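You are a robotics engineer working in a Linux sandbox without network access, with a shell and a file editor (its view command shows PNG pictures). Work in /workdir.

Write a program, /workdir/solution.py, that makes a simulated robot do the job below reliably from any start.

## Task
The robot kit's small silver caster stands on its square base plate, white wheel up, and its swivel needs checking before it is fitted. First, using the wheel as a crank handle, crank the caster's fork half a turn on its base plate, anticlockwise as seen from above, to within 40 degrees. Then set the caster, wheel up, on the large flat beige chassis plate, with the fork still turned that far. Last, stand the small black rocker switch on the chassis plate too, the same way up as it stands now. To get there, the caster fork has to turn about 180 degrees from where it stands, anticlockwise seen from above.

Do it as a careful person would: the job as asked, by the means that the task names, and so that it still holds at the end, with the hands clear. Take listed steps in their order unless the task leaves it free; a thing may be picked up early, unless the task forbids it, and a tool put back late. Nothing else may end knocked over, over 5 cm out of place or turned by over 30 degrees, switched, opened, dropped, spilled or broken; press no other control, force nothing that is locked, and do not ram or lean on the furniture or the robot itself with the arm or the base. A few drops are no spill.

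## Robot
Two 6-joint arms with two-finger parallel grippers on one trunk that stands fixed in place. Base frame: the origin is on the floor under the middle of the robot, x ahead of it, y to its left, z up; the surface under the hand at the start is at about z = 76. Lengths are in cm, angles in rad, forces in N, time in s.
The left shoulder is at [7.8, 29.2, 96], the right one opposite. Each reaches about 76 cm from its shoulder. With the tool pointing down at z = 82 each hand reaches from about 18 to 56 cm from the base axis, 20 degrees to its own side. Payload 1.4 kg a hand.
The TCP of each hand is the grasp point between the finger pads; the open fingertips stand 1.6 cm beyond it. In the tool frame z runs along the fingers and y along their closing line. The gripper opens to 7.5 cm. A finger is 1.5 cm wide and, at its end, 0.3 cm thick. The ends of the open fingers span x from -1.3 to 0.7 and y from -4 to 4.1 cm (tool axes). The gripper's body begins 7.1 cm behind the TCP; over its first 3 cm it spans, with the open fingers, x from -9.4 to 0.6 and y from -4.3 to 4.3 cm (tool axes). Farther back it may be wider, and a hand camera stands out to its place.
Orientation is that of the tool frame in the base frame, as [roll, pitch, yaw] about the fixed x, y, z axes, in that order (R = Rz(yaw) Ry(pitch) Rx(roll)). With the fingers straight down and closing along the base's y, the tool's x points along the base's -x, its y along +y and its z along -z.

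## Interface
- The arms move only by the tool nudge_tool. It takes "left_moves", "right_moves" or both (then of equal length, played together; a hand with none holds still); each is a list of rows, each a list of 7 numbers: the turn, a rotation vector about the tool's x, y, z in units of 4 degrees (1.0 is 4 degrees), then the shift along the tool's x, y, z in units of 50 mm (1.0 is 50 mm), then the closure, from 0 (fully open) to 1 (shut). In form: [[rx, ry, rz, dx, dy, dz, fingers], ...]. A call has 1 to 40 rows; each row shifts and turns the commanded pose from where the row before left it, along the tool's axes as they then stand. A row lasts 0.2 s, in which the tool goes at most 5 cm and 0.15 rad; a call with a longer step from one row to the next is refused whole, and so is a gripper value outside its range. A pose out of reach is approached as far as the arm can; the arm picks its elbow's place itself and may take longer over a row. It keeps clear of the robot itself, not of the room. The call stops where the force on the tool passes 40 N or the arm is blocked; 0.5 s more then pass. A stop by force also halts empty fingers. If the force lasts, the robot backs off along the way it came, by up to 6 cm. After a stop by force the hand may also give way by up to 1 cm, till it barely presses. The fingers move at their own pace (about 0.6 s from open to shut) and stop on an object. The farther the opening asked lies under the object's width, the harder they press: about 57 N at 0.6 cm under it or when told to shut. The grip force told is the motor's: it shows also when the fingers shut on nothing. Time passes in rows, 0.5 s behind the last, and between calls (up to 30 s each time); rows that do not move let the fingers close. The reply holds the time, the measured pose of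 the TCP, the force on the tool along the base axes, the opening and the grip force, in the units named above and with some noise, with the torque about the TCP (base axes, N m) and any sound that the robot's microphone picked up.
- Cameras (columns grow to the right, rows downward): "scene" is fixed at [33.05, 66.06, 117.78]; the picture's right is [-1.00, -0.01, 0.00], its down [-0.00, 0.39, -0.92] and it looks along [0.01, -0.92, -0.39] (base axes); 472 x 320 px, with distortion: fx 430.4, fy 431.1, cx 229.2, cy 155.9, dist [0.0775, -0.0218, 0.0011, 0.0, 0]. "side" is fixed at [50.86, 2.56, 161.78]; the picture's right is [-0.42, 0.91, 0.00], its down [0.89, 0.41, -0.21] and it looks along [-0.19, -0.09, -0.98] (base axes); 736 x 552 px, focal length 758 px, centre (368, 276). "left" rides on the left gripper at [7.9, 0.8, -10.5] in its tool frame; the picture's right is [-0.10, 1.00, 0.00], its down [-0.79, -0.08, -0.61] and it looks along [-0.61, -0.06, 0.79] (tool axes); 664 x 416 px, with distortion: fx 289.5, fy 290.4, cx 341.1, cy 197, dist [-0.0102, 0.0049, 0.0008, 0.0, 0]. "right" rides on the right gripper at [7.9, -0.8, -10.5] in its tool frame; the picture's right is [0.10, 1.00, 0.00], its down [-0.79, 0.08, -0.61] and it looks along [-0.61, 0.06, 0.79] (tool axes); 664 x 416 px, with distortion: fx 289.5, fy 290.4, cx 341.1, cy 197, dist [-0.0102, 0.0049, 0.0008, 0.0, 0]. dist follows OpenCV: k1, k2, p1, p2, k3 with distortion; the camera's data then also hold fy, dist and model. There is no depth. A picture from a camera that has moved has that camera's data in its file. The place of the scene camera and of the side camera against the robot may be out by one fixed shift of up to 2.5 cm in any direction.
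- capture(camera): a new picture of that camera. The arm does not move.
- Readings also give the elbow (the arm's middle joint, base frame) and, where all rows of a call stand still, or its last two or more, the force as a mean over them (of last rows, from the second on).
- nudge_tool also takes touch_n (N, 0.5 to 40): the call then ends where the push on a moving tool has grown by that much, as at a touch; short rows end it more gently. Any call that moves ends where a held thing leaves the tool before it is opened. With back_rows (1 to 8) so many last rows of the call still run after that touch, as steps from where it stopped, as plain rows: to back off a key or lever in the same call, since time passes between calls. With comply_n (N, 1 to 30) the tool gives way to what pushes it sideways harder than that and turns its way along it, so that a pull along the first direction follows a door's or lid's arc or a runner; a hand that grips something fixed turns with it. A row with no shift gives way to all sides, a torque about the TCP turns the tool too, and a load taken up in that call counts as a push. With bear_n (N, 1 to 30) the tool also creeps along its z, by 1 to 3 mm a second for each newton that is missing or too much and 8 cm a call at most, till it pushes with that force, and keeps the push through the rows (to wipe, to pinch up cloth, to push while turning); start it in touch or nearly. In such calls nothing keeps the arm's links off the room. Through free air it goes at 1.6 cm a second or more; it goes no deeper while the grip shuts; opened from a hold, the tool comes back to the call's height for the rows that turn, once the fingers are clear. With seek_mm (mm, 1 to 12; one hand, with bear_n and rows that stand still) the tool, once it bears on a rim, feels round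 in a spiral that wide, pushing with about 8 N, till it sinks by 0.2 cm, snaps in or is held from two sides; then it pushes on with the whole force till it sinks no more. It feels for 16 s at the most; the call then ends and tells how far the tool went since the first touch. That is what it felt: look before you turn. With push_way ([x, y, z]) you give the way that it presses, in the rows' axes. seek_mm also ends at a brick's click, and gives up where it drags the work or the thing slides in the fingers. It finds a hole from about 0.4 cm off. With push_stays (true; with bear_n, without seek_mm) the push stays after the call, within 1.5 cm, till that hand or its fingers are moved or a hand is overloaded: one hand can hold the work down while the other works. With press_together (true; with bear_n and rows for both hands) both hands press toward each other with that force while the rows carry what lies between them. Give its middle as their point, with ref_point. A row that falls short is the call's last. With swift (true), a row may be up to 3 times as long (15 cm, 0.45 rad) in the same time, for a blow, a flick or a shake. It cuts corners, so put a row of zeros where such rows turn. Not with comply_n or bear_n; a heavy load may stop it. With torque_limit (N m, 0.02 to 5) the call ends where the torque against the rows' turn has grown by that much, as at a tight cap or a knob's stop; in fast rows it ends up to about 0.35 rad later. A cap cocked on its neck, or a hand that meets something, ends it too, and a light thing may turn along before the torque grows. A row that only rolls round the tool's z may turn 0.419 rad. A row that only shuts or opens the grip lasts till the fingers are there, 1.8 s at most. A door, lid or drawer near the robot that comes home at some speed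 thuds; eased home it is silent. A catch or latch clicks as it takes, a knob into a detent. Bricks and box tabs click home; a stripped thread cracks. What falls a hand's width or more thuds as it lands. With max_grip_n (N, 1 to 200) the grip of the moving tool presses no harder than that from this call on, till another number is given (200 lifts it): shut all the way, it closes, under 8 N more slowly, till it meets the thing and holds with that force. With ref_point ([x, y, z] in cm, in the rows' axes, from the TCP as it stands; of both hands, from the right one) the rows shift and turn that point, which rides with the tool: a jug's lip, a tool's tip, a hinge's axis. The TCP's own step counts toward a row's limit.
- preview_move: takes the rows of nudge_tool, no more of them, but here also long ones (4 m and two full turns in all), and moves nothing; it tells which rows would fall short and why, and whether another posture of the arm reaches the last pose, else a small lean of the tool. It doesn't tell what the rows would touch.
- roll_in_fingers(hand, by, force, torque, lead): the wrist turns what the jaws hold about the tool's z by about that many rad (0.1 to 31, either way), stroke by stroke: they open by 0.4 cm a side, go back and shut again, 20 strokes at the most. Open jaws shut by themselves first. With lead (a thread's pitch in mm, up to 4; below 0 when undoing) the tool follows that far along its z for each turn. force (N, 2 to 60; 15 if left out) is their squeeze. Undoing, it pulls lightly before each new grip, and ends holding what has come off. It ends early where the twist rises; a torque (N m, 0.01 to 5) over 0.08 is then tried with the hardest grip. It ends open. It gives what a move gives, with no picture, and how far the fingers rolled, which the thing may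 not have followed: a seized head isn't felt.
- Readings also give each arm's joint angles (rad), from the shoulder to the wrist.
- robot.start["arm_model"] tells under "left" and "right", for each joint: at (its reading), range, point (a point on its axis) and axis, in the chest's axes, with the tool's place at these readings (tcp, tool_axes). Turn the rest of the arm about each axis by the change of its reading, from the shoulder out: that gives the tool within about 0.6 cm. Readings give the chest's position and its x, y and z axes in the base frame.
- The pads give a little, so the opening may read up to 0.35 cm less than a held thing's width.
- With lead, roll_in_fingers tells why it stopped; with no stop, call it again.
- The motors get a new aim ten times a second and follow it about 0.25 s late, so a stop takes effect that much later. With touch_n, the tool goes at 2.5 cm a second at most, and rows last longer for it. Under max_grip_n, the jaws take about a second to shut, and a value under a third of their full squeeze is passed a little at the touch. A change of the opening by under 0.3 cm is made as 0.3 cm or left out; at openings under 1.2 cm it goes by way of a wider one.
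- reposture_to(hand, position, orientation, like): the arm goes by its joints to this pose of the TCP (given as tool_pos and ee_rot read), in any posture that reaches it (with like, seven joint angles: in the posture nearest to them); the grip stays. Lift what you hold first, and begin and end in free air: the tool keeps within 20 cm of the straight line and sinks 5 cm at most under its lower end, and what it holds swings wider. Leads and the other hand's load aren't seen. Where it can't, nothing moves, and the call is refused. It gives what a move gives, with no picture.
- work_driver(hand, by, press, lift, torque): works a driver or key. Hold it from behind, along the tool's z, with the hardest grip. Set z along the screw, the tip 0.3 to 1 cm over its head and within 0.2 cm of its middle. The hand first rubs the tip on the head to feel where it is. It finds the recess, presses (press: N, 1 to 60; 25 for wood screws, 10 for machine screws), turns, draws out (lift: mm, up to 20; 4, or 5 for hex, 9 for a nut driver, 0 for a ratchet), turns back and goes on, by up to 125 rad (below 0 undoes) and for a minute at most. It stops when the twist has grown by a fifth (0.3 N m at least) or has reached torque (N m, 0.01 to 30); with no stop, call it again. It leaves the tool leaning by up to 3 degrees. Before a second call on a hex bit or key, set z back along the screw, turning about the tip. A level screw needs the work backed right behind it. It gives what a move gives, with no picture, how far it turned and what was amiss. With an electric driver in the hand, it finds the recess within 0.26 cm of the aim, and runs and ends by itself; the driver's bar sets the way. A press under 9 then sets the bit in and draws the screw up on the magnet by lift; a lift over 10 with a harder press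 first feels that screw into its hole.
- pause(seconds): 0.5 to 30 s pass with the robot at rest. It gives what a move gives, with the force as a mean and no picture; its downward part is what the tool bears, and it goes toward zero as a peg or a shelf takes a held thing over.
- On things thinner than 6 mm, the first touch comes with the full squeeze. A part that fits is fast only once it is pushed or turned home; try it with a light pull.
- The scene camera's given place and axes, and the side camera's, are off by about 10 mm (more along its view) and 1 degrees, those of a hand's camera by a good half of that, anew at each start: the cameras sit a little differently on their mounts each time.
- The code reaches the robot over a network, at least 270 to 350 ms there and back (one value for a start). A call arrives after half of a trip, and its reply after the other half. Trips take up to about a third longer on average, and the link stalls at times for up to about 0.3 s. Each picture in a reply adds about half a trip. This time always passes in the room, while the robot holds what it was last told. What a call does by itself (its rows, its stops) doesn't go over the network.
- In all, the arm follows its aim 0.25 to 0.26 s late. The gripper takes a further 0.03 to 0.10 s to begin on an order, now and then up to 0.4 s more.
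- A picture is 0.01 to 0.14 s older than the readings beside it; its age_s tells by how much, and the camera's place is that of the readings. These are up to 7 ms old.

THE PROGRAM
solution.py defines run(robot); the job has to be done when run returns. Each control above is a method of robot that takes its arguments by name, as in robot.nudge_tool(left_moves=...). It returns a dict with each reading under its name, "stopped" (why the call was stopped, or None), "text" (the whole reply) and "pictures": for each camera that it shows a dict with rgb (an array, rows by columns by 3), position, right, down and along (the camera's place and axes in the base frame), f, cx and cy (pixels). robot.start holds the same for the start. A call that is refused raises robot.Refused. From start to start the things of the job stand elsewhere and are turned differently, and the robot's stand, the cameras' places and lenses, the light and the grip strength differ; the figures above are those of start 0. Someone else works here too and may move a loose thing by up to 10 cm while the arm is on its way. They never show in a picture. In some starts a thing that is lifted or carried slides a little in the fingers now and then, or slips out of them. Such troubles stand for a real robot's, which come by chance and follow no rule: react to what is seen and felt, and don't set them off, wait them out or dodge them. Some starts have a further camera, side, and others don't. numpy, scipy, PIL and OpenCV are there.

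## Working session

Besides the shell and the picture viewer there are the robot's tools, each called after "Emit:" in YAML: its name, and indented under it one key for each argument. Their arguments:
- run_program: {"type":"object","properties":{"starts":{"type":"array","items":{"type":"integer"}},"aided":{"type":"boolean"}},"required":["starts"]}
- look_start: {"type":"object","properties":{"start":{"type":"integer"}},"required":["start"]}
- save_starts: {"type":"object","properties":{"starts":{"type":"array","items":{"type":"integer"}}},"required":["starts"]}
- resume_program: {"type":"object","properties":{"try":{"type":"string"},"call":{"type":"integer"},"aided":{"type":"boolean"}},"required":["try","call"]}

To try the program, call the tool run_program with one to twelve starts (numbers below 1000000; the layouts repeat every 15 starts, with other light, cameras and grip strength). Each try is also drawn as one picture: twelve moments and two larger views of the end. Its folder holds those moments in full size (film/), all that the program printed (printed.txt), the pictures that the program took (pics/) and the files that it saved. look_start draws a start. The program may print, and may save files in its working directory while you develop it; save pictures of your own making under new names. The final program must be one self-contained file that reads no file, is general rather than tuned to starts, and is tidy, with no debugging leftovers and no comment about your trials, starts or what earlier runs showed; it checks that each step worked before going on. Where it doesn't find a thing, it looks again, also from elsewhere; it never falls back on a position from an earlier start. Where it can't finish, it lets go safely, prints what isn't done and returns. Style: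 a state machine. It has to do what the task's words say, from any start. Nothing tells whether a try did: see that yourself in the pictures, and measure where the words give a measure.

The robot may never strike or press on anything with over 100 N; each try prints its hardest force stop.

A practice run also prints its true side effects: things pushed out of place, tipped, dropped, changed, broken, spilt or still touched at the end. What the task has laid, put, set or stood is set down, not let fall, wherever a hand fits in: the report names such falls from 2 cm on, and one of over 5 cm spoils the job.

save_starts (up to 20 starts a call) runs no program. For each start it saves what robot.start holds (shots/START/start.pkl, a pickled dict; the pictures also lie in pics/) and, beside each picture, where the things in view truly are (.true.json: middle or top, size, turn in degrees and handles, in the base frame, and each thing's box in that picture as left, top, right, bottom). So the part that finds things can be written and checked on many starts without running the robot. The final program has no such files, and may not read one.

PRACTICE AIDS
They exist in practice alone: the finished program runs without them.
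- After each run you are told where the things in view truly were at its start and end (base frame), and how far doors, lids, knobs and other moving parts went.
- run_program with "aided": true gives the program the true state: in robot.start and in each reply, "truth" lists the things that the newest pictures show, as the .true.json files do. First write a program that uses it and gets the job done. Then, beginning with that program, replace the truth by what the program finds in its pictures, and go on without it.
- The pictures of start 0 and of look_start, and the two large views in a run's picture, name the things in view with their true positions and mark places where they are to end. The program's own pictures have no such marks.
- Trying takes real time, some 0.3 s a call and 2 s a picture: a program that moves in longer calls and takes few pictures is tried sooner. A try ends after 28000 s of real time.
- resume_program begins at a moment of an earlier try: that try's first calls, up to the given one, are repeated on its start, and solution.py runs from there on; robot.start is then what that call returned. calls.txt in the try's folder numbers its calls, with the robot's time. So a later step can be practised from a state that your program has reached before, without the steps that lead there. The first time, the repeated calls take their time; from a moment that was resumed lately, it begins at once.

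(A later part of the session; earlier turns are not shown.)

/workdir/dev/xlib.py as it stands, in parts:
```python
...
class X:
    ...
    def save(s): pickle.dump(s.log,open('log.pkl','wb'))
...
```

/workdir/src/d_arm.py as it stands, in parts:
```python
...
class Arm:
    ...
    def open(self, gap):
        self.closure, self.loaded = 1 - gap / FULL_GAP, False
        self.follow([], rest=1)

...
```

Emit:
run_program:
  starts: [311,313,314,326,328,329,417,422,438,441,451,462]

```text
start 311: the program ran to its end; ended at 385 s after 225 calls; force stops 0; side effects: none; picture: runs/033_start311/film.png
truly, at the start (base frame, cm): caster fork middle [37.0, 11.8, 76.7], turned to -0.0 degrees (shut 0.0, open 360.0); caster middle [37.1, 11.9, 76.1], turned 168.0 degrees; chassis plate middle [45.4, -20.3, 76.1], turned 178.0 degrees; rocker switch middle [35.9, -5.2, 76.7], turned 65.0 degrees; rocker middle [35.9, -5.2, 77.5], turned to 11.0 degrees (shut 11.0, open -11.0); caster wheel middle [36.4, 10.6, 78.0], turned to 0.0 degrees (shut 0.0, open 360.0); steel parts dish middle [65.0, -13.5, 78.1], turned -90.0 degrees; soldering tile middle [66.5, -31.5, 76.3], turned -88.0 degrees; test key middle [65.6, 5.6, 78.3], slid to -0.0 (shut 0.0, open 0.3); cross screwdriver middle [70.0, -0.5, 77.5], turned -4.0 degrees; sprung contact middle [65.0, 11.2, 78.9], slid to 0.0 (shut 0.0, open 0.3); battery clip middle [64.0, 26.2, 76.3], turned -95.0 degrees; cell tester middle [67.5, 8.2, 77.6], turned -90.0 degrees; battery lead middle [63.6, 29.8, 76.2]; solder reel middle [67.2, -42.6, 77.3], turned -90.0 degrees; ribbon end middle [67.7, 22.2, 76.3], turned to -0.0 degrees (shut 0.0, open 75.0)
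truly, at the end (base frame, cm): caster fork middle [47.4, -20.0, 77.0], turned to 191.5 degrees (shut 0.0, open 360.0); caster middle [47.3, -20.1, 76.4], turned 154.0 degrees; chassis plate middle [45.4, -20.3, 76.1], turned 178.0 degrees; rocker switch middle [40.3, -20.2, 77.0], turned 64.0 degrees; rocker middle [40.3, -20.2, 77.8], turned to 11.0 degrees (shut 11.0, open -11.0); pliers middle [46.8, -56.8, 76.8], turned -20.0 degrees; caster wheel middle [48.1, -18.8, 78.4], turned to -90.6 degrees (shut 0.0, open 360.0); sponge middle [41.0, -71.0, 77.6]; battery lead middle [63.6, 29.8, 76.2]; solder reel middle [67.2, -42.6, 77.3], turned -90.0 degrees; battery clip middle [64.0, 26.2, 76.3], turned -95.0 degrees; soldering tile middle [66.5, -31.5, 76.3], turned -88.0 degrees; servo plug middle [68.8, 30.8, 76.1], turned -80.0 degrees; kitchen scale tare button middle [50.4, -75.5, 77.9], slid to -0.0 (shut 0.0, open 0.2); ribbon end middle [67.8, 23.7, 76.3], turned to -0.0 degrees (shut 0.0, open 75.0); kitchen scale middle [59.0, -70.0, 76.9], turned -90.0 degrees
truly, parts that move: caster fork turns from 0 (shut) to 360 (open) degrees: -0 at the start, -0 to 191.9 on the way, 191.5 at the end; rocker turns from 11 (shut) to -11 (open) degrees: 11 at the start, 11 to 11 on the way, 11 at the end; caster wheel turns from 0 (shut) to 360 (open) degrees: 0 at the start, -90.6 to 165.2 on the way, -90.6 at the end; test key slides from 0 (shut) to 3 (open) mm: -0 at the start, -0 to -0 on the way, -0 at the end; sprung contact slides from 0 (shut) to 3 (open) mm: 0 at the start, 0 to 0 on the way, 0 at the end; ribbon end turns from 0 (shut) to 75 (open) degrees: -0 at the start, -0 to -0 on the way, -0 at the end; ribbon end turns from 0 (shut) to 75 (open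) degrees: -0 at the start, -0 to -0 on the way, -0 at the end; ribbon end turns from 0 (shut) to 75 (open) degrees: -0 at the start, -0 to -0 on the way, -0 at the end
SURVEY
INSPECT
CRANK
  the fork has turned 0 degrees
INSPECT
CRANK
  the fork has turned 61 degrees
INSPECT
CRANK
  the fork has turned 109 degrees
INSPECT
CRANK
  the fork has turned 147 degrees
INSPECT
CARRY_CASTER
INSPECT
CARRY_SWITCH
INSPECT
CHECK
INSPECT
INSPECT
Done: the fork is turned by 190 degrees; both parts stand on the plate.

start 313: the program ran to its end; ended at 424 s after 252 calls; force stops 0; side effects: none; picture: runs/033_start313/film.png
truly, at the start (base frame, cm): caster fork middle [53.1, 16.7, 76.7], turned to -0.0 degrees (shut 0.0, open 360.0); caster middle [53.0, 16.8, 76.1], turned -120.0 degrees; chassis plate middle [50.4, -11.4, 76.1], turned -72.0 degrees; rocker switch middle [42.0, 9.4, 76.7], turned 7.0 degrees; rocker middle [42.0, 9.4, 77.5], turned to 11.0 degrees (shut 11.0, open -11.0); caster wheel middle [54.0, 15.7, 78.0], turned to 0.0 degrees (shut 0.0, open 360.0); wire offcut middle [68.8, -13.2, 77.5], turned -104.0 degrees; battery clip middle [69.0, 26.2, 76.3], turned -95.0 degrees; battery lead middle [68.6, 29.8, 76.2]; wire offcut middle [70.0, -13.5, 77.5], turned -92.0 degrees; steel parts dish middle [70.0, -13.5, 78.1], turned -90.0 degrees; test key middle [70.6, 5.6, 78.3], slid to -0.0 (shut 0.0, open 0.3); wire offcut middle [71.2, -13.8, 77.5], turned -80.0 degrees; sprung contact middle [70.0, 11.2, 78.9], slid to 0.0 (shut 0.0, open 0.3); barrel plug middle [71.4, 32.5, 76.4], turned -89.0 degrees; ribbon end middle [72.7, 22.2, 76.3], turned to -0.0 degrees (shut 0.0, open 75.0)
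truly, at the end (base frame, cm): caster fork middle [49.3, -7.5, 77.0], turned to 157.4 degrees (shut 0.0, open 360.0); caster middle [49.4, -7.6, 76.4], turned -96.0 degrees; chassis plate middle [49.6, -10.8, 76.1], turned -75.0 degrees; rocker switch middle [51.6, -16.7, 77.0], turned -24.0 degrees; pliers middle [51.8, -56.8, 76.8], turned -20.0 degrees; rocker middle [51.6, -16.7, 77.8], turned to 11.0 degrees (shut 11.0, open -11.0); sponge middle [46.0, -71.0, 77.6]; caster wheel middle [48.4, -6.5, 78.3], turned to 404.7 degrees (shut 0.0, open 360.0); battery lead middle [68.6, 29.8, 76.2]; AA battery middle [70.3, 41.2, 76.7], turned 0.0 degrees; AA battery middle [70.3, 42.6, 76.7], turned 0.0 degrees; AA battery middle [70.3, 44.1, 76.7], turned 0.0 degrees; 9 volt battery middle [70.7, 37.3, 76.8], turned -90.0 degrees; AA battery middle [70.3, 45.5, 76.7], turned 0.0 degrees; battery clip middle [69.0, 26.2, 76.3], turned -95.0 degrees; soldering tile middle [71.5, -31.5, 76.3], turned -88.0 degrees
truly, parts that move: caster fork turns from 0 (shut) to 360 (open) degrees: -0 at the start, -0.7 to 184 on the way, 157.4 at the end; rocker turns from 11 (shut) to -11 (open) degrees: 11 at the start, 11 to 11 on the way, 11 at the end; caster wheel turns from 0 (shut) to 360 (open) degrees: 0 at the start, -249.4 to 404.7 on the way, 404.7 at the end; test key slides from 0 (shut) to 3 (open) mm: -0 at the start, -0 to -0 on the way, -0 at the end; sprung contact slides from 0 (shut) to 3 (open) mm: 0 at the start, 0 to 0 on the way, 0 at the end; ribbon end turns from 0 (shut) to 75 (open) degrees: -0 at the start, -0 to -0 on the way, -0 at the end; ribbon end turns from 0 (shut) to 75 (open) degrees: -0 at the start, -0 to -0 on the way, -0 at the end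; ribbon end turns from 0 (shut) to 75 (open) degrees: -0 at the start, -0 to -0 on the way, -0 at the end
SURVEY
INSPECT
CRANK
  the fork has turned 0 degrees
INSPECT
CRANK
  the fork has turned 51 degrees
INSPECT
CRANK
  the fork has turned 108 degrees
INSPECT
CRANK
  the fork has turned 130 degrees
INSPECT
CARRY_CASTER
INSPECT
CARRY_SWITCH
INSPECT
CHECK
INSPECT
INSPECT
Done: the fork is turned by 156 degrees; both parts stand on the plate.

start 314: the program ran to its end; ended at 441 s after 246 calls; force stops 0; side effects: none; picture: runs/033_start314/film.png
truly, at the start (base frame, cm): caster fork middle [50.5, 17.7, 76.7], turned to -0.0 degrees (shut 0.0, open 360.0); caster middle [50.5, 17.9, 76.1], turned -171.0 degrees; chassis plate middle [53.7, -14.2, 76.1], turned -24.0 degrees; rocker switch middle [51.4, 4.3, 76.7], turned -173.0 degrees; rocker middle [51.4, 4.3, 77.5], turned to 11.0 degrees (shut 11.0, open -11.0); caster wheel middle [50.3, 16.4, 78.0], turned to 0.0 degrees (shut 0.0, open 360.0); wire offcut middle [73.8, -3.2, 77.5], turned -104.0 degrees; pliers middle [56.8, -46.8, 76.8], turned -20.0 degrees; wire offcut middle [75.0, -3.5, 77.5], turned -92.0 degrees; steel parts dish middle [75.0, -3.5, 78.1], turned -90.0 degrees; wire offcut middle [76.2, -3.8, 77.5], turned -80.0 degrees; soldering tile middle [76.5, -21.5, 76.3], turned -88.0 degrees
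truly, at the end (base frame, cm): caster fork middle [51.1, -13.9, 77.0], turned to 156.7 degrees (shut 0.0, open 360.0); caster middle [51.2, -14.0, 76.4], turned -89.0 degrees; chassis plate middle [53.6, -14.2, 76.1], turned -24.0 degrees; rocker switch middle [59.6, -16.4, 77.0], turned -174.0 degrees; pliers middle [56.8, -46.8, 76.8], turned -20.0 degrees; sponge middle [51.0, -61.0, 77.6]; caster wheel middle [50.0, -13.0, 78.4], turned to 286.4 degrees (shut 0.0, open 360.0); rocker middle [59.6, -16.4, 77.8], turned to 11.0 degrees (shut 11.0, open -11.0); kitchen scale tare button middle [60.4, -65.5, 77.9], slid to -0.0 (shut 0.0, open 0.2)
truly, parts that move: caster fork turns from 0 (shut) to 360 (open) degrees: -0 at the start, -2.3 to 174.3 on the way, 156.7 at the end; rocker turns from 11 (shut) to -11 (open) degrees: 11 at the start, 11 to 11 on the way, 11 at the end; caster wheel turns from 0 (shut) to 360 (open) degrees: 0 at the start, -2.6 to 286.4 on the way, 286.4 at the end; sprung contact slides from 0 (shut) to 3 (open) mm: 0 at the start, 0 to 0 on the way, 0 at the end; test key slides from 0 (shut) to 3 (open) mm: -0 at the start, -0 to -0 on the way, -0 at the end; ribbon end turns from 0 (shut) to 75 (open) degrees: -0 at the start, -0 to -0 on the way, -0 at the end; ribbon end turns from 0 (shut) to 75 (open) degrees: -0 at the start, -0 to -0 on the way, -0 at the end; ribbon end turns from 0 (shut) to 75 (open) degrees: -0 at the start, -0 to -0 on the way, -0 at the end
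SURVEY
INSPECT
CRANK
  the fork has turned 0 degrees
INSPECT
CRANK
  the fork has turned 57 degrees
INSPECT
CRANK
  the fork has turned 103 degrees
INSPECT
CRANK
  the fork has turned 129 degrees
INSPECT
CARRY_CASTER
INSPECT
CARRY_SWITCH
INSPECT
CHECK
INSPECT
INSPECT
Done: the fork is turned by 159 degrees; both parts stand on the plate.

start 326: the program ran to its end; ended at 390 s after 223 calls; force stops 0; side effects: none; picture: runs/033_start326/film.png
truly, at the start (base frame, cm): caster fork middle [37.0, 11.8, 76.7], turned to -0.0 degrees (shut 0.0, open 360.0); caster middle [37.1, 11.9, 76.1], turned 168.0 degrees; chassis plate middle [45.4, -20.3, 76.1], turned 178.0 degrees; rocker switch middle [35.9, -5.2, 76.7], turned 65.0 degrees; rocker middle [35.9, -5.2, 77.5], turned to 11.0 degrees (shut 11.0, open -11.0); caster wheel middle [36.4, 10.6, 78.0], turned to 0.0 degrees (shut 0.0, open 360.0); steel parts dish middle [65.0, -13.5, 78.1], turned -90.0 degrees; wire offcut middle [66.2, -13.8, 77.5], turned -80.0 degrees; test key middle [65.6, 5.6, 78.3], slid to -0.0 (shut 0.0, open 0.3); cross screwdriver middle [70.0, -0.5, 77.5], turned -4.0 degrees; soldering tile middle [66.5, -31.5, 76.3], turned -88.0 degrees; cell tester middle [67.5, 8.2, 77.6], turned -90.0 degrees; speed dial middle [80.2, -12.5, 81.8], turned to -120.0 degrees (shut -120.0, open 120.0); servo dial middle [80.2, -6.7, 81.8], turned to -120.0 degrees (shut -120.0, open 120.0); solder reel middle [67.2, -42.6, 77.3], turned -90.0 degrees
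truly, at the end (base frame, cm): caster fork middle [47.7, -20.3, 77.0], turned to 186.0 degrees (shut 0.0, open 360.0); caster middle [47.7, -20.4, 76.4], turned 163.0 degrees; chassis plate middle [45.4, -20.3, 76.1], turned 178.0 degrees; rocker switch middle [40.3, -20.2, 77.0], turned 66.0 degrees; rocker middle [40.3, -20.2, 77.8], turned to 11.0 degrees (shut 11.0, open -11.0); pliers middle [46.8, -56.8, 76.8], turned -20.0 degrees; caster wheel middle [48.4, -19.1, 78.4], turned to -164.9 degrees (shut 0.0, open 360.0); sponge middle [41.0, -71.0, 77.6]; battery lead middle [63.6, 29.8, 76.2]; solder reel middle [67.2, -42.6, 77.3], turned -90.0 degrees; battery clip middle [64.0, 26.2, 76.3], turned -95.0 degrees; soldering tile middle [66.5, -31.5, 76.3], turned -88.0 degrees; barrel plug middle [66.4, 32.5, 76.4], turned -89.0 degrees; servo plug middle [68.8, 30.8, 76.1], turned -80.0 degrees; ribbon end middle [67.8, 23.7, 76.3], turned to -0.0 degrees (shut 0.0, open 75.0); kitchen scale tare button middle [50.4, -75.5, 77.9], slid to -0.0 (shut 0.0, open 0.2)
truly, parts that move: caster fork turns from 0 (shut) to 360 (open) degrees: -0 at the start, -0 to 186.9 on the way, 186 at the end; rocker turns from 11 (shut) to -11 (open) degrees: 11 at the start, 11 to 11 on the way, 11 at the end; caster wheel turns from 0 (shut) to 360 (open) degrees: 0 at the start, -164.9 to 46.2 on the way, -164.9 at the end; test key slides from 0 (shut) to 3 (open) mm: -0 at the start, -0 to -0 on the way, -0 at the end; speed dial turns from -120 (shut) to 120 (open) degrees: -120 at the start, -120 to -120 on the way, -120 at the end; servo dial turns from -120 (shut) to 120 (open) degrees: -120 at the start, -120 to -120 on the way, -120 at the end; ribbon end turns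 from 0 (shut) to 75 (open) degrees: -0 at the start, -0 to -0 on the way, -0 at the end; ribbon end turns from 0 (shut) to 75 (open) degrees: -0 at the start, -0 to -0 on the way, -0 at the end
SURVEY
INSPECT
CRANK
  the fork has turned 0 degrees
INSPECT
CRANK
  the fork has turned 65 degrees
INSPECT
CRANK
  the fork has turned 107 degrees
INSPECT
CRANK
  the fork has turned 144 degrees
INSPECT
CARRY_CASTER
INSPECT
CARRY_SWITCH
INSPECT
CHECK
INSPECT
INSPECT
Done: the fork is turned by 186 degrees; both parts stand on the plate.

start 328: the program ran to its end; ended at 431 s after 257 calls; force stops 0; side effects: none; picture: runs/033_start328/film.png
truly, at the start (base frame, cm): caster fork middle [53.1, 16.7, 76.7], turned to -0.0 degrees (shut 0.0, open 360.0); caster middle [53.0, 16.8, 76.1], turned -120.0 degrees; chassis plate middle [50.4, -11.3, 76.1], turned -72.0 degrees; rocker switch middle [42.0, 9.4, 76.7], turned 7.0 degrees; rocker middle [42.0, 9.4, 77.5], turned to 11.0 degrees (shut 11.0, open -11.0); caster wheel middle [54.0, 15.7, 78.0], turned to 0.0 degrees (shut 0.0, open 360.0); steel parts dish middle [70.0, -13.5, 78.1], turned -90.0 degrees; test key middle [70.6, 5.6, 78.3], slid to -0.0 (shut 0.0, open 0.3); battery clip middle [69.0, 26.2, 76.3], turned -95.0 degrees; battery lead middle [68.6, 29.8, 76.2]; sprung contact middle [70.0, 11.2, 78.9], slid to 0.0 (shut 0.0, open 0.3); cross screwdriver middle [75.0, -0.5, 77.5], turned -4.0 degrees
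truly, at the end (base frame, cm): caster fork middle [50.4, -8.0, 77.0], turned to 178.5 degrees (shut 0.0, open 360.0); caster middle [50.5, -8.1, 76.4], turned -99.0 degrees; chassis plate middle [50.4, -11.4, 76.1], turned -72.0 degrees; rocker switch middle [52.4, -17.2, 77.0], turned -23.0 degrees; pliers middle [51.8, -56.7, 76.8], turned -20.0 degrees; rocker middle [52.4, -17.2, 77.8], turned to 11.0 degrees (shut 11.0, open -11.0); sponge middle [46.0, -71.0, 77.6]; caster wheel middle [49.2, -7.4, 78.3], turned to 422.6 degrees (shut 0.0, open 360.0); battery lead middle [68.6, 29.8, 76.2]; AA battery middle [70.3, 41.2, 76.7], turned 0.0 degrees; AA battery middle [70.3, 42.7, 76.7], turned 0.0 degrees; AA battery middle [70.3, 44.1, 76.7], turned 0.0 degrees; 9 volt battery middle [70.7, 37.3, 76.8], turned -90.0 degrees; AA battery middle [70.3, 45.5, 76.7], turned 0.0 degrees; red lead middle [69.7, 50.8, 77.1]; battery clip middle [69.0, 26.2, 76.3], turned -95.0 degrees
truly, parts that move: caster fork turns from 0 (shut) to 360 (open) degrees: -0 at the start, -0.2 to 179.6 on the way, 178.5 at the end; rocker turns from 11 (shut) to -11 (open) degrees: 11 at the start, 11 to 11 on the way, 11 at the end; caster wheel turns from 0 (shut) to 360 (open) degrees: 0 at the start, -338.8 to 422.6 on the way, 422.6 at the end; test key slides from 0 (shut) to 3 (open) mm: -0 at the start, -0 to -0 on the way, -0 at the end; sprung contact slides from 0 (shut) to 3 (open) mm: 0 at the start, 0 to 0 on the way, 0 at the end; ribbon end turns from 0 (shut) to 75 (open) degrees: -0 at the start, -0 to -0 on the way, -0 at the end; ribbon end turns from 0 (shut) to 75 (open) degrees: -0 at the start, -0 to -0 on the way, -0 at the end; ribbon span turns from 0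 (shut) to 75 (open) degrees: -0.8 at the start, -0.8 to -0.8 on the way, -0.8 at the end
SURVEY
INSPECT
CRANK
  the fork has turned 0 degrees
INSPECT
CRANK
  the fork has turned 54 degrees
INSPECT
CRANK
  the fork has turned 69 degrees
INSPECT
CRANK
  the fork has turned 118 degrees
INSPECT
CARRY_CASTER
INSPECT
CARRY_SWITCH
INSPECT
CHECK
INSPECT
INSPECT
Done: the fork is turned by 180 degrees; both parts stand on the plate.

start 329: the program ran to its end; ended at 489 s after 282 calls; force stops 0; side effects: none; picture: runs/033_start329/film.png
truly, at the start (base frame, cm): caster fork middle [50.5, 17.7, 76.7], turned to -0.0 degrees (shut 0.0, open 360.0); caster middle [50.5, 17.9, 76.1], turned -171.0 degrees; chassis plate middle [53.7, -14.2, 76.1], turned -24.0 degrees; rocker switch middle [51.4, 4.3, 76.7], turned -173.0 degrees; caster wheel middle [50.3, 16.4, 78.0], turned to 0.0 degrees (shut 0.0, open 360.0); rocker middle [51.4, 4.3, 77.5], turned to 11.0 degrees (shut 11.0, open -11.0)
truly, at the end (base frame, cm): caster fork middle [50.5, -13.5, 77.0], turned to 170.2 degrees (shut 0.0, open 360.0); caster middle [50.6, -13.6, 76.4], turned -109.0 degrees; chassis plate middle [53.7, -14.2, 76.1], turned -24.0 degrees; rocker switch middle [59.7, -16.5, 77.0], turned -173.0 degrees; pliers middle [56.8, -46.8, 76.8], turned -20.0 degrees; sponge middle [51.0, -61.0, 77.6]; caster wheel middle [49.6, -12.5, 78.3], turned to 506.1 degrees (shut 0.0, open 360.0); rocker middle [59.7, -16.5, 77.8], turned to 11.0 degrees (shut 11.0, open -11.0); kitchen scale tare button middle [60.4, -65.5, 77.9], slid to -0.0 (shut 0.0, open 0.2)
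truly, parts that move: caster fork turns from 0 (shut) to 360 (open) degrees: -0 at the start, -2.1 to 179.2 on the way, 170.2 at the end; caster wheel turns from 0 (shut) to 360 (open) degrees: 0 at the start, 0 to 509.9 on the way, 506.1 at the end; rocker turns from 11 (shut) to -11 (open) degrees: 11 at the start, 11 to 11 on the way, 11 at the end; test key slides from 0 (shut) to 3 (open) mm: -0 at the start, -0 to -0 on the way, -0 at the end; sprung contact slides from 0 (shut) to 3 (open) mm: 0 at the start, 0 to 0 on the way, 0 at the end; ribbon end turns from 0 (shut) to 75 (open) degrees: -0 at the start, -0 to -0 on the way, -0 at the end; ribbon end turns from 0 (shut) to 75 (open) degrees: -0 at the start, -0 to -0 on the way, -0 at the end; ribbon end turns from 0 (shut) to 75 (open) degrees: -0 at the start, -0 to -0 on the way, -0 at the end
SURVEY
INSPECT
CRANK
  the fork has turned 0 degrees
INSPECT
CRANK
  the fork has turned 54 degrees
  setback: the left fingers closed to 2.05 cm instead of 2.4 cm
INSPECT
CRANK
  the fork has turned 6 degrees
INSPECT
CRANK
  the fork has turned 60 degrees
INSPECT
CRANK
  the fork has turned 114 degrees
INSPECT
CRANK
  the fork has turned 141 degrees
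INSPECT
CARRY_CASTER
INSPECT
CARRY_SWITCH
INSPECT
CHECK
INSPECT
INSPECT
Done: the fork is turned by 166 degrees; both parts stand on the plate.

start 417: the program ran to its end; ended at 560 s after 288 calls; force stops 0; side effects: none; picture: runs/033_start417/film.png
truly, at the start (base frame, cm): caster fork middle [65.9, 5.7, 76.7], turned to -0.0 degrees (shut 0.0, open 360.0); caster middle [66.0, 5.7, 76.1], turned 88.0 degrees; chassis plate middle [57.4, -8.5, 76.1], turned -86.0 degrees; rocker switch middle [44.0, -3.2, 76.7], turned -89.0 degrees; rocker middle [44.0, -3.2, 77.5], turned to 11.0 degrees (shut 11.0, open -11.0); caster wheel middle [64.6, 6.2, 78.0], turned to 0.0 degrees (shut 0.0, open 360.0); sprung contact middle [75.0, 16.2, 78.9], slid to 0.0 (shut 0.0, open 0.3); test key middle [75.6, 10.6, 78.3], slid to -0.0 (shut 0.0, open 0.3); battery clip middle [74.0, 31.2, 76.3], turned -95.0 degrees
truly, at the end (base frame, cm): caster fork middle [57.5, -6.1, 77.0], turned to 176.1 degrees (shut 0.0, open 360.0); caster middle [57.4, -6.1, 76.4], turned 135.0 degrees; chassis plate middle [57.4, -8.6, 76.1], turned -86.0 degrees; rocker switch middle [58.2, -14.3, 77.0], turned -90.0 degrees; pliers middle [56.8, -51.8, 76.8], turned -20.0 degrees; sponge middle [51.0, -66.0, 77.6]; rocker middle [58.2, -14.3, 77.8], turned to 11.0 degrees (shut 11.0, open -11.0)
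truly, parts that move: caster fork turns from 0 (shut) to 360 (open) degrees: -0 at the start, -15.1 to 178.2 on the way, 176.1 at the end; rocker turns from 11 (shut) to -11 (open) degrees: 11 at the start, 11 to 11 on the way, 11 at the end; caster wheel turns from 0 (shut) to 360 (open) degrees: 0 at the start, -4.4 to 225.6 on the way, -3.2 at the end; sprung contact slides from 0 (shut) to 3 (open) mm: 0 at the start, 0 to 0 on the way, 0 at the end; test key slides from 0 (shut) to 3 (open) mm: -0 at the start, -0 to -0 on the way, -0 at the end; ribbon end turns from 0 (shut) to 75 (open) degrees: -0 at the start, -0 to -0 on the way, -0 at the end; ribbon span turns from 0 (shut) to 75 (open) degrees: -0.8 at the start, -0.8 to -0.8 on the way, -0.8 at the end; ribbon end turns from 0 (shut) to 75 (open) degrees: -0 at the start, -0 to -0 on the way, -0 at the end
SURVEY
INSPECT
MAKE_ROOM
INSPECT
CRANK
  the fork has turned -10 degrees
INSPECT
CRANK
  the fork has turned 48 degrees
INSPECT
CRANK
  the fork has turned 96 degrees
INSPECT
CRANK
  the fork has turned 143 degrees
INSPECT
CARRY_CASTER
INSPECT
CARRY_SWITCH
INSPECT
CHECK
INSPECT
INSPECT
Done: the fork is turned by 180 degrees; both parts stand on the plate.

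start 422: the program ran to its end; ended at 514 s after 293 calls; force stops 0; side effects: none; picture: runs/033_start422/film.png
truly, at the start (base frame, cm): caster fork middle [58.9, 14.2, 76.7], turned to -0.0 degrees (shut 0.0, open 360.0); caster middle [59.0, 14.1, 76.1], turned 70.0 degrees; chassis plate middle [46.2, -17.8, 76.1], turned 27.0 degrees; rocker switch middle [49.3, 12.2, 76.7], turned -148.0 degrees; rocker middle [49.3, 12.2, 77.5], turned to 11.0 degrees (shut 11.0, open -11.0); caster wheel middle [57.8, 15.0, 78.0], turned to 0.0 degrees (shut 0.0, open 360.0); wire offcut middle [68.8, -8.2, 77.5], turned -104.0 degrees; wire offcut middle [70.0, -8.5, 77.5], turned -92.0 degrees; steel parts dish middle [70.0, -8.5, 78.1], turned -90.0 degrees
truly, at the end (base frame, cm): caster fork middle [44.3, -18.9, 77.0], turned to 172.8 degrees (shut 0.0, open 360.0); caster middle [44.2, -18.7, 76.4], turned 52.0 degrees; chassis plate middle [46.2, -17.8, 76.1], turned 27.0 degrees; rocker switch middle [51.0, -14.9, 77.0], turned -164.0 degrees; pliers middle [51.8, -51.7, 76.8], turned -20.0 degrees; caster wheel middle [44.9, -20.1, 78.4], turned to 1007.1 degrees (shut 0.0, open 360.0); sponge middle [46.0, -66.0, 77.6]; rocker middle [51.0, -14.9, 77.8], turned to 11.0 degrees (shut 11.0, open -11.0); kitchen scale tare button middle [55.4, -70.5, 77.9], slid to -0.0 (shut 0.0, open 0.2); battery lead middle [68.6, 34.8, 76.2]; solder reel middle [72.2, -37.6, 77.3], turned -90.0 degrees; kitchen scale middle [64.0, -65.0, 76.9], turned -90.0 degrees
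truly, parts that move: caster fork turns from 0 (shut) to 360 (open) degrees: -0 at the start, -0 to 185.3 on the way, 172.8 at the end; rocker turns from 11 (shut) to -11 (open) degrees: 11 at the start, 11 to 11 on the way, 11 at the end; caster wheel turns from 0 (shut) to 360 (open) degrees: 0 at the start, 0 to 1007.1 on the way, 1007.1 at the end; test key slides from 0 (shut) to 3 (open) mm: -0 at the start, -0 to -0 on the way, -0 at the end; ribbon end turns from 0 (shut) to 75 (open) degrees: -0 at the start, -0 to -0 on the way, -0 at the end; ribbon end turns from 0 (shut) to 75 (open) degrees: -0 at the start, -0 to -0 on the way, -0 at the end; sprung contact slides from 0 (shut) to 3 (open) mm: 0 at the start, 0 to 0 on the way, 0 at the end; ribbon span turns from 0 (shut) to 75 (open) degrees: -0.8 at the start, -0.8 to -0.8 on the way, -0.8 at the end
SURVEY
INSPECT
MAKE_ROOM
INSPECT
CRANK
  the fork has turned 8 degrees
INSPECT
CRANK
  the fork has turned 68 degrees
INSPECT
CRANK
  the fork has turned 138 degrees
INSPECT
CARRY_CASTER
INSPECT
CARRY_SWITCH
INSPECT
CARRY_SWITCH
INSPECT
CHECK
INSPECT
INSPECT
Done: the fork is turned by 171 degrees; both parts stand on the plate.

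start 438: the program ran to its end; ended at 404 s after 255 calls; force stops 0; side effects: none; picture: runs/033_start438/film.png
truly, at the start (base frame, cm): caster fork middle [50.5, -9.0, 76.7], turned to -0.0 degrees (shut 0.0, open 360.0); caster middle [50.4, -8.9, 76.1], turned -125.0 degrees; chassis plate middle [47.0, -19.6, 76.1], turned -1.0 degrees; rocker switch middle [52.6, -3.2, 76.7], turned 15.0 degrees; rocker middle [52.6, -3.2, 77.5], turned to 11.0 degrees (shut 11.0, open -11.0); caster wheel middle [51.3, -10.1, 78.0], turned to 0.0 degrees (shut 0.0, open 360.0); pliers middle [51.8, -56.7, 76.8], turned -20.0 degrees
truly, at the end (base frame, cm): caster fork middle [45.4, -19.2, 77.0], turned to 174.0 degrees (shut 0.0, open 360.0); caster middle [45.4, -19.4, 76.4], turned -127.0 degrees; chassis plate middle [47.0, -19.6, 76.1], turned -1.0 degrees; rocker switch middle [52.6, -19.9, 77.0], turned 15.0 degrees; caster wheel middle [44.7, -18.1, 78.3], turned to 15.7 degrees (shut 0.0, open 360.0); pliers middle [51.8, -56.7, 76.8], turned -20.0 degrees; rocker middle [52.6, -19.9, 77.8], turned to 11.0 degrees (shut 11.0, open -11.0); sponge middle [46.0, -71.0, 77.6]; battery lead middle [68.6, 29.8, 76.2]; AA battery middle [70.3, 41.2, 76.7], turned 0.0 degrees; AA battery middle [70.3, 42.7, 76.7], turned 0.0 degrees; AA battery middle [70.3, 44.1, 76.7], turned 0.0 degrees; 9 volt battery middle [70.7, 37.3, 76.8], turned -90.0 degrees; AA battery middle [70.3, 45.5, 76.7], turned 0.0 degrees; red lead middle [69.7, 50.8, 77.1]; battery clip middle [69.0, 26.2, 76.3], turned -95.0 degrees
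truly, parts that move: caster fork turns from 0 (shut) to 360 (open) degrees: -0 at the start, -0 to 179.4 on the way, 174 at the end; rocker turns from 11 (shut) to -11 (open) degrees: 11 at the start, 11 to 11 on the way, 11 at the end; caster wheel turns from 0 (shut) to 360 (open) degrees: 0 at the start, -25.7 to 51.3 on the way, 15.7 at the end; sprung contact slides from 0 (shut) to 3 (open) mm: 0 at the start, 0 to 0 on the way, 0 at the end; test key slides from 0 (shut) to 3 (open) mm: -0 at the start, -0 to -0 on the way, -0 at the end; ribbon end turns from 0 (shut) to 75 (open) degrees: -0 at the start, -0 to -0 on the way, -0 at the end; ribbon end turns from 0 (shut) to 75 (open) degrees: -0 at the start, -0 to -0 on the way, -0 at the end; ribbon span turns from 0 (shut) to 75 (open) degrees: -0.8 at the start, -0.8 to -0.8 on the way, -0.8 at the end
SURVEY
INSPECT
CRANK
  the fork has turned 0 degrees
INSPECT
MAKE_ROOM
INSPECT
CRANK
  the fork has turned 67 degrees
INSPECT
CRANK
  the fork has turned 118 degrees
INSPECT
CARRY_CASTER
INSPECT
CARRY_SWITCH
INSPECT
CHECK
INSPECT
INSPECT
Done: the fork is turned by 175 degrees; both parts stand on the plate.

start 441: the program ran to its end; ended at 589 s after 340 calls; force stops 0; side effects: none; picture: runs/033_start441/film.png
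truly, at the start (base frame, cm): caster fork middle [46.6, 11.2, 76.7], turned to -0.0 degrees (shut 0.0, open 360.0); caster middle [46.6, 11.1, 76.1], turned 35.0 degrees; chassis plate middle [47.3, -11.9, 76.1], turned 83.0 degrees; rocker switch middle [47.1, 5.7, 76.7], turned -70.0 degrees; caster wheel middle [46.1, 12.5, 78.0], turned to 0.0 degrees (shut 0.0, open 360.0); rocker middle [47.1, 5.7, 77.5], turned to 11.0 degrees (shut 11.0, open -11.0); sprung contact middle [65.0, 16.2, 78.9], slid to 0.0 (shut 0.0, open 0.3); test key middle [65.6, 10.6, 78.3], slid to -0.0 (shut 0.0, open 0.3); wire offcut middle [63.8, -8.2, 77.5], turned -104.0 degrees; battery clip middle [64.0, 31.2, 76.3], turned -95.0 degrees; wire offcut middle [65.0, -8.5, 77.5], turned -92.0 degrees; cell tester middle [67.5, 13.2, 77.6], turned -90.0 degrees; steel parts dish middle [65.0, -8.5, 78.1], turned -90.0 degrees; battery lead middle [63.6, 34.8, 76.2]; wire offcut middle [66.2, -8.8, 77.5], turned -80.0 degrees; ribbon end middle [67.7, 27.2, 76.3], turned to -0.0 degrees (shut 0.0, open 75.0)
truly, at the end (base frame, cm): caster fork middle [47.4, -14.0, 77.0], turned to 167.2 degrees (shut 0.0, open 360.0); caster middle [47.3, -13.9, 76.4], turned 61.0 degrees; chassis plate middle [47.3, -11.9, 76.1], turned 83.0 degrees; rocker switch middle [48.4, -5.5, 77.0], turned -85.0 degrees; pliers middle [46.8, -51.8, 76.8], turned -20.0 degrees; sponge middle [41.0, -66.0, 77.6]; caster wheel middle [48.1, -15.2, 78.3], turned to 741.8 degrees (shut 0.0, open 360.0); battery lead middle [63.6, 34.8, 76.2]; 9 volt battery middle [65.7, 42.3, 76.8], turned -90.0 degrees; battery clip middle [64.0, 31.2, 76.3], turned -95.0 degrees; AA battery middle [65.3, 46.2, 76.7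], turned 0.0 degrees; AA battery middle [65.3, 47.6, 76.7], turned 0.0 degrees; barrel plug middle [66.4, 37.5, 76.4], turned -89.0 degrees; kitchen scale tare button middle [50.4, -70.5, 77.9], slid to -0.0 (shut 0.0, open 0.2); solder reel middle [67.2, -37.6, 77.3], turned -90.0 degrees; kitchen scale middle [59.0, -65.0, 76.9], turned -90.0 degrees
truly, parts that move: caster fork turns from 0 (shut) to 360 (open) degrees: -0 at the start, -17.2 to 194.5 on the way, 167.2 at the end; caster wheel turns from 0 (shut) to 360 (open) degrees: 0 at the start, -0.3 to 955.2 on the way, 741.8 at the end; rocker turns from 11 (shut) to -11 (open) degrees: 11 at the start, 11 to 11 on the way, 11 at the end; sprung contact slides from 0 (shut) to 3 (open) mm: 0 at the start, 0 to 0 on the way, 0 at the end; test key slides from 0 (shut) to 3 (open) mm: -0 at the start, -0 to -0 on the way, -0 at the end; ribbon end turns from 0 (shut) to 75 (open) degrees: -0 at the start, -0 to -0 on the way, -0 at the end; ribbon end turns from 0 (shut) to 75 (open) degrees: -0 at the start, -0 to -0 on the way, -0 at the end; ribbon end turns from 0 (shut) to 75 (open) degrees: -0 at the start, -0 to -0 on the way, -0 at the end
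SURVEY
INSPECT
MAKE_ROOM
INSPECT
CRANK
  the fork has turned -16 degrees
INSPECT
CRANK
  the fork has turned 28 degrees
INSPECT
CRANK
  the fork has turned 81 degrees
INSPECT
CRANK
  the fork has turned 134 degrees
INSPECT
CRANK
  the fork has turned 193 degrees
INSPECT
CARRY_CASTER
  setback: the caster is not where it was
SURVEY
INSPECT
CARRY_CASTER
  setback: the right arm has lost what it held
INSPECT
CARRY_CASTER
INSPECT
CARRY_SWITCH
INSPECT
CHECK
INSPECT
INSPECT
Done: the fork is turned by 168 degrees; both parts stand on the plate.

start 451: the program ran to its end; ended at 542 s after 322 calls; force stops 0; side effects: none; picture: runs/033_start451/film.png
truly, at the start (base frame, cm): caster fork middle [50.7, 21.0, 76.7], turned to -0.0 degrees (shut 0.0, open 360.0); caster middle [50.6, 21.1, 76.1], turned -104.0 degrees; chassis plate middle [56.5, -19.6, 76.1], turned -78.0 degrees; rocker switch middle [46.8, 2.8, 76.7], turned -122.0 degrees; rocker middle [46.8, 2.8, 77.5], turned to 11.0 degrees (shut 11.0, open -11.0); caster wheel middle [51.9, 20.3, 78.0], turned to 0.0 degrees (shut 0.0, open 360.0); steel parts dish middle [75.0, -8.5, 78.1], turned -90.0 degrees; soldering tile middle [76.5, -26.5, 76.3], turned -88.0 degrees
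truly, at the end (base frame, cm): caster fork middle [56.6, -17.7, 77.0], turned to 163.7 degrees (shut 0.0, open 360.0); caster middle [56.7, -17.6, 76.4], turned -20.0 degrees; chassis plate middle [56.5, -19.6, 76.1], turned -78.0 degrees; rocker switch middle [58.3, -25.5, 77.0], turned -164.0 degrees; pliers middle [56.8, -51.8, 76.8], turned -20.0 degrees; rocker middle [58.3, -25.5, 77.8], turned to 11.0 degrees (shut 11.0, open -11.0); caster wheel middle [55.5, -18.5, 78.3], turned to -729.0 degrees (shut 0.0, open 360.0); sponge middle [51.0, -66.0, 77.6]
truly, parts that move: caster fork turns from 0 (shut) to 360 (open) degrees: -0 at the start, -8.6 to 179.4 on the way, 163.7 at the end; rocker turns from 11 (shut) to -11 (open) degrees: 11 at the start, 11 to 11 on the way, 11 at the end; caster wheel turns from 0 (shut) to 360 (open) degrees: 0 at the start, -734.1 to 77.7 on the way, -729 at the end; sprung contact slides from 0 (shut) to 3 (open) mm: 0 at the start, 0 to 0 on the way, 0 at the end; test key slides from 0 (shut) to 3 (open) mm: -0 at the start, -0 to -0 on the way, -0 at the end; ribbon end turns from 0 (shut) to 75 (open) degrees: -0 at the start, -0 to -0 on the way, -0 at the end; ribbon end turns from 0 (shut) to 75 (open) degrees: -0 at the start, -0 to -0 on the way, -0 at the end; ribbon span turns from 0 (shut) to 75 (open) degrees: -0.8 at the start, -0.8 to -0.8 on the way, -0.8 at the end
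SURVEY
INSPECT
CRANK
  the fork has turned 0 degrees
  setback: the left fingers closed to 1.79 cm instead of 2.4 cm
INSPECT
CRANK
  the fork has turned -8 degrees
INSPECT
CRANK
  the fork has turned 62 degrees
INSPECT
CRANK
  the fork has turned 99 degrees
INSPECT
CRANK
  the fork has turned 137 degrees
INSPECT
CARRY_CASTER
INSPECT
CARRY_CASTER
INSPECT
CARRY_SWITCH
INSPECT
CHECK
INSPECT
INSPECT
Done: the fork is turned by 160 degrees; both parts stand on the plate.

start 462: the program ran to its end; ended at 1292 s after 434 calls; force stops 0; side effects: none; picture: runs/033_start462/film.png
truly, at the start (base frame, cm): caster fork middle [65.9, 5.7, 76.7], turned to -0.0 degrees (shut 0.0, open 360.0); caster middle [66.0, 5.7, 76.1], turned 88.0 degrees; chassis plate middle [57.4, -8.5, 76.1], turned -86.0 degrees; rocker switch middle [44.0, -3.2, 76.7], turned -89.0 degrees; rocker middle [44.0, -3.2, 77.5], turned to 11.0 degrees (shut 11.0, open -11.0); caster wheel middle [64.6, 6.2, 78.0], turned to 0.0 degrees (shut 0.0, open 360.0); sprung contact middle [75.0, 16.2, 78.9], slid to 0.0 (shut 0.0, open 0.3); test key middle [75.6, 10.6, 78.3], slid to -0.0 (shut 0.0, open 0.3); battery clip middle [74.0, 31.2, 76.3], turned -95.0 degrees; battery lead middle [73.6, 34.8, 76.2]; cell tester middle [77.5, 13.2, 77.6], turned -90.0 degrees; ribbon end middle [77.7, 27.2, 76.3], turned to -0.0 degrees (shut 0.0, open 75.0); ribbon end middle [77.8, 28.7, 76.3], turned to -0.0 degrees (shut 0.0, open 75.0)
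truly, at the end (base frame, cm): caster fork middle [70.4, 11.7, 76.7], turned to 9.8 degrees (shut 0.0, open 360.0); caster middle [70.5, 11.8, 76.1], turned 141.0 degrees; chassis plate middle [57.4, -8.5, 76.1], turned -86.0 degrees; rocker switch middle [44.0, -3.2, 76.7], turned -89.0 degrees; pliers middle [56.8, -51.8, 76.8], turned -20.0 degrees; sponge middle [51.0, -66.0, 77.6]; rocker middle [44.0, -3.2, 77.5], turned to 11.0 degrees (shut 11.0, open -11.0)
truly, parts that move: caster fork turns from 0 (shut) to 360 (open) degrees: -0 at the start, -0 to 9.8 on the way, 9.8 at the end; rocker turns from 11 (shut) to -11 (open) degrees: 11 at the start, 11 to 11 on the way, 11 at the end; caster wheel turns from 0 (shut) to 360 (open) degrees: 0 at the start, 0 to 1.1 on the way, 1.1 at the end; sprung contact slides from 0 (shut) to 3 (open) mm: 0 at the start, 0 to 0 on the way, 0 at the end; test key slides from 0 (shut) to 3 (open) mm: -0 at the start, -0 to -0 on the way, -0 at the end; ribbon end turns from 0 (shut) to 75 (open) degrees: -0 at the start, -0 to -0 on the way, -0 at the end; ribbon end turns from 0 (shut) to 75 (open) degrees: -0 at the start, -0 to -0 on the way, -0 at the end; ribbon end turns from 0 (shut) to 75 (open) degrees: -0 at the start, -0 to -0 on the way, -0 at the end
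SURVEY
INSPECT
MAKE_ROOM
  setback: the caster is not where it was
SURVEY
  setback: the caster is not in sight
SURVEY
  setback: the caster is not in sight
SURVEY
  setback: the caster is not in sight
SURVEY
  setback: the caster is not in sight
SURVEY
  setback: the caster is not in sight
SURVEY
  setback: the caster is not in sight
SURVEY
  setback: the caster is not in sight
SURVEY
  setback: the caster is not in sight
SURVEY
  setback: the caster is not in sight
SURVEY
  setback: the caster is not in sight
SURVEY
  setback: the caster is not in sight
SURVEY
  setback: the caster is not in sight
SURVEY
  setback: the caster is not in sight
SURVEY
  setback: the caster is not in sight
SURVEY
  setback: the caster is not in sight
SURVEY
  setback: the caster is not in sight
SURVEY
  setback: the caster is not in sight
SURVEY
  setback: the caster is not in sight
SURVEY
  setback: the caster is not in sight
SURVEY
  setback: the caster is not in sight
Not done: cranking the fork half a turn, setting the caster on the plate, standing the switch on the plate
```

View /workdir/runs/033_start462/film.png

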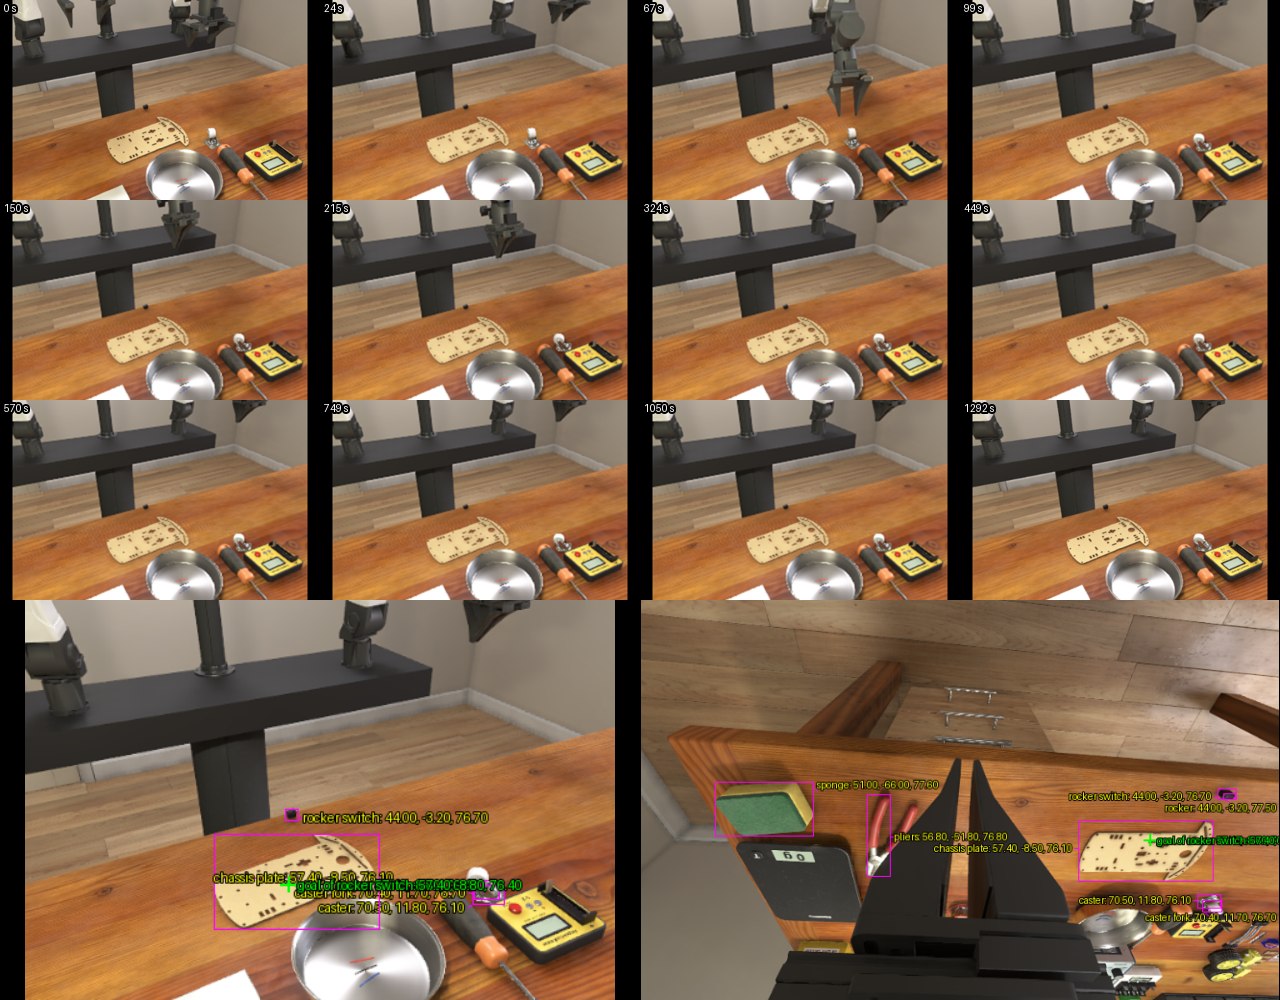

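```bash
cd /workdir; ls runs/033_start462/pics | head -50 | tr '\n' ' '; head -40 runs/033_start462/calls.txt | cut -c1-150; cat runs/033_start462/pics/$(ls runs/033_start462/pics | grep json | sed -n 12p) | head -c 900
```

```text
000_left.json 000_left.png 000_right.json 000_right.png 000_scene.json 000_scene.png 000_side.json 000_side.png 005_left.json 005_left.png 008_left.json 008_left.png 010_left.json 010_left.png 013_left.json 013_left.png 018_right.json 018_right.png 021_right.json 021_right.png 023_right.json 023_right.png 026_right.json 026_right.png 030_left.json 030_left.png 035_left.json 035_left.png 041_left.json 041_left.png 048_left.json 048_left.png 050_left.json 050_left.png 053_left.json 053_left.png 055_left.json 055_left.png 060_right.json 060_right.png 063_right.json 063_right.png 065_right.json 065_right.png 068_right.json 068_right.png 073_left.json 073_left.png 076_left.json 076_left.png 1 4.3 s nudge_tool
2 5.6 s nudge_tool
3 8.5 s nudge_tool
4 8.8 s capture
5 11.9 s nudge_tool
6 12.2 s capture
7 15.3 s nudge_tool
8 15.7 s capture
9 18.7 s nudge_tool
10 19.1 s capture
11 24.4 s nudge_tool
12 25.7 s nudge_tool
13 28.6 s nudge_tool
14 29.0 s capture
15 32.0 s nudge_tool
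16 32.4 s capture
17 35.4 s nudge_tool
18 35.8 s capture
19 38.9 s nudge_tool
20 39.2 s capture
21 47.9 s nudge_tool
22 52.4 s nudge_tool
23 52.7 s capture
24 55.7 s nudge_tool
25 59.0 s nudge_tool
26 60.2 s nudge_tool
27 60.6 s capture
28 67.1 s nudge_tool
29 68.6 s nudge_tool
30 69.8 s nudge_tool
31 71.1 s nudge_tool
32 71.5 s capture
33 77.1 s nudge_tool
34 79.2 s nudge_tool
35 80.5 s nudge_tool
36 83.5 s nudge_tool
37 83.9 s capture
38 87.0 s nudge_tool
39 87.3 s capture
40 90.4 s nudge_tool
{"position": [23.35, -0.76, 101.21], "right": [-0.0976, 0.9949, -0.0245], "down": [0.6589, 0.0831, 0.7477], "along": [0.7459, 0.0567, -0.6636], "f": 289.5, "cx": 341.1, "cy": 197.0, "fy": 290.4, "dist": [-0.0102, 0.0049, 0.0008, 0.0, 0], "model": "radial", "age_s": 0.051}
```

```bash
cd /workdir; python - <<'E'
from PIL import Image
d='runs/033_start462/pics/'
ims=[Image.open(d+n) for n in ('035_left.png','041_left.png','050_left.png','053_left.png')]
W,H=ims[0].size
o=Image.new('RGB',(2*W,2*H))
for i,m in enumerate(ims): o.paste(m,(i%2*W,i//2*H))
o.save('/tmp/o.png')
E
```

```text
(no output)
```

View /tmp/o.png

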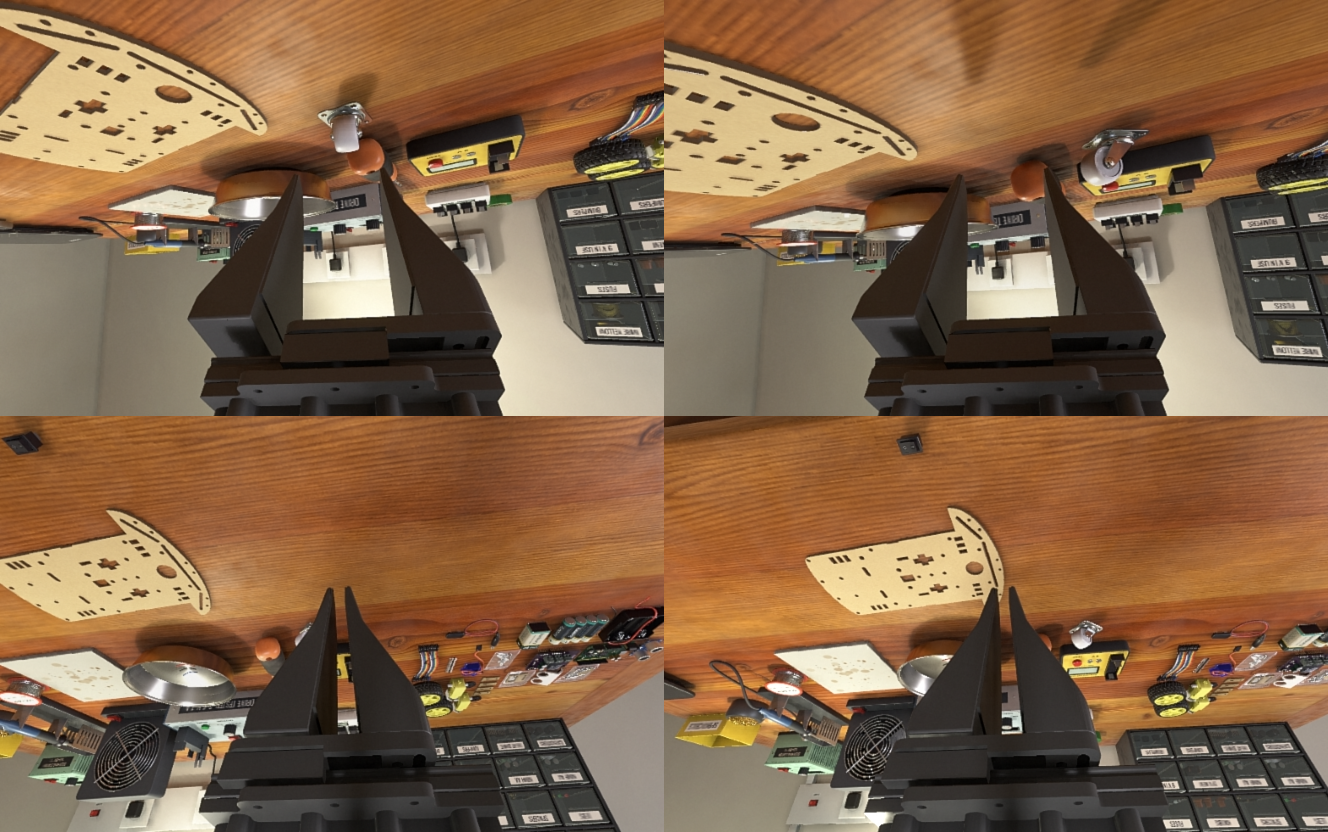

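Emit:
save_starts:
  starts: [462]

```text
shots/462: start.pkl, pics/000_scene.true.json, pics/000_right.true.json, pics/000_left.true.json, pics/000_side.true.json
```

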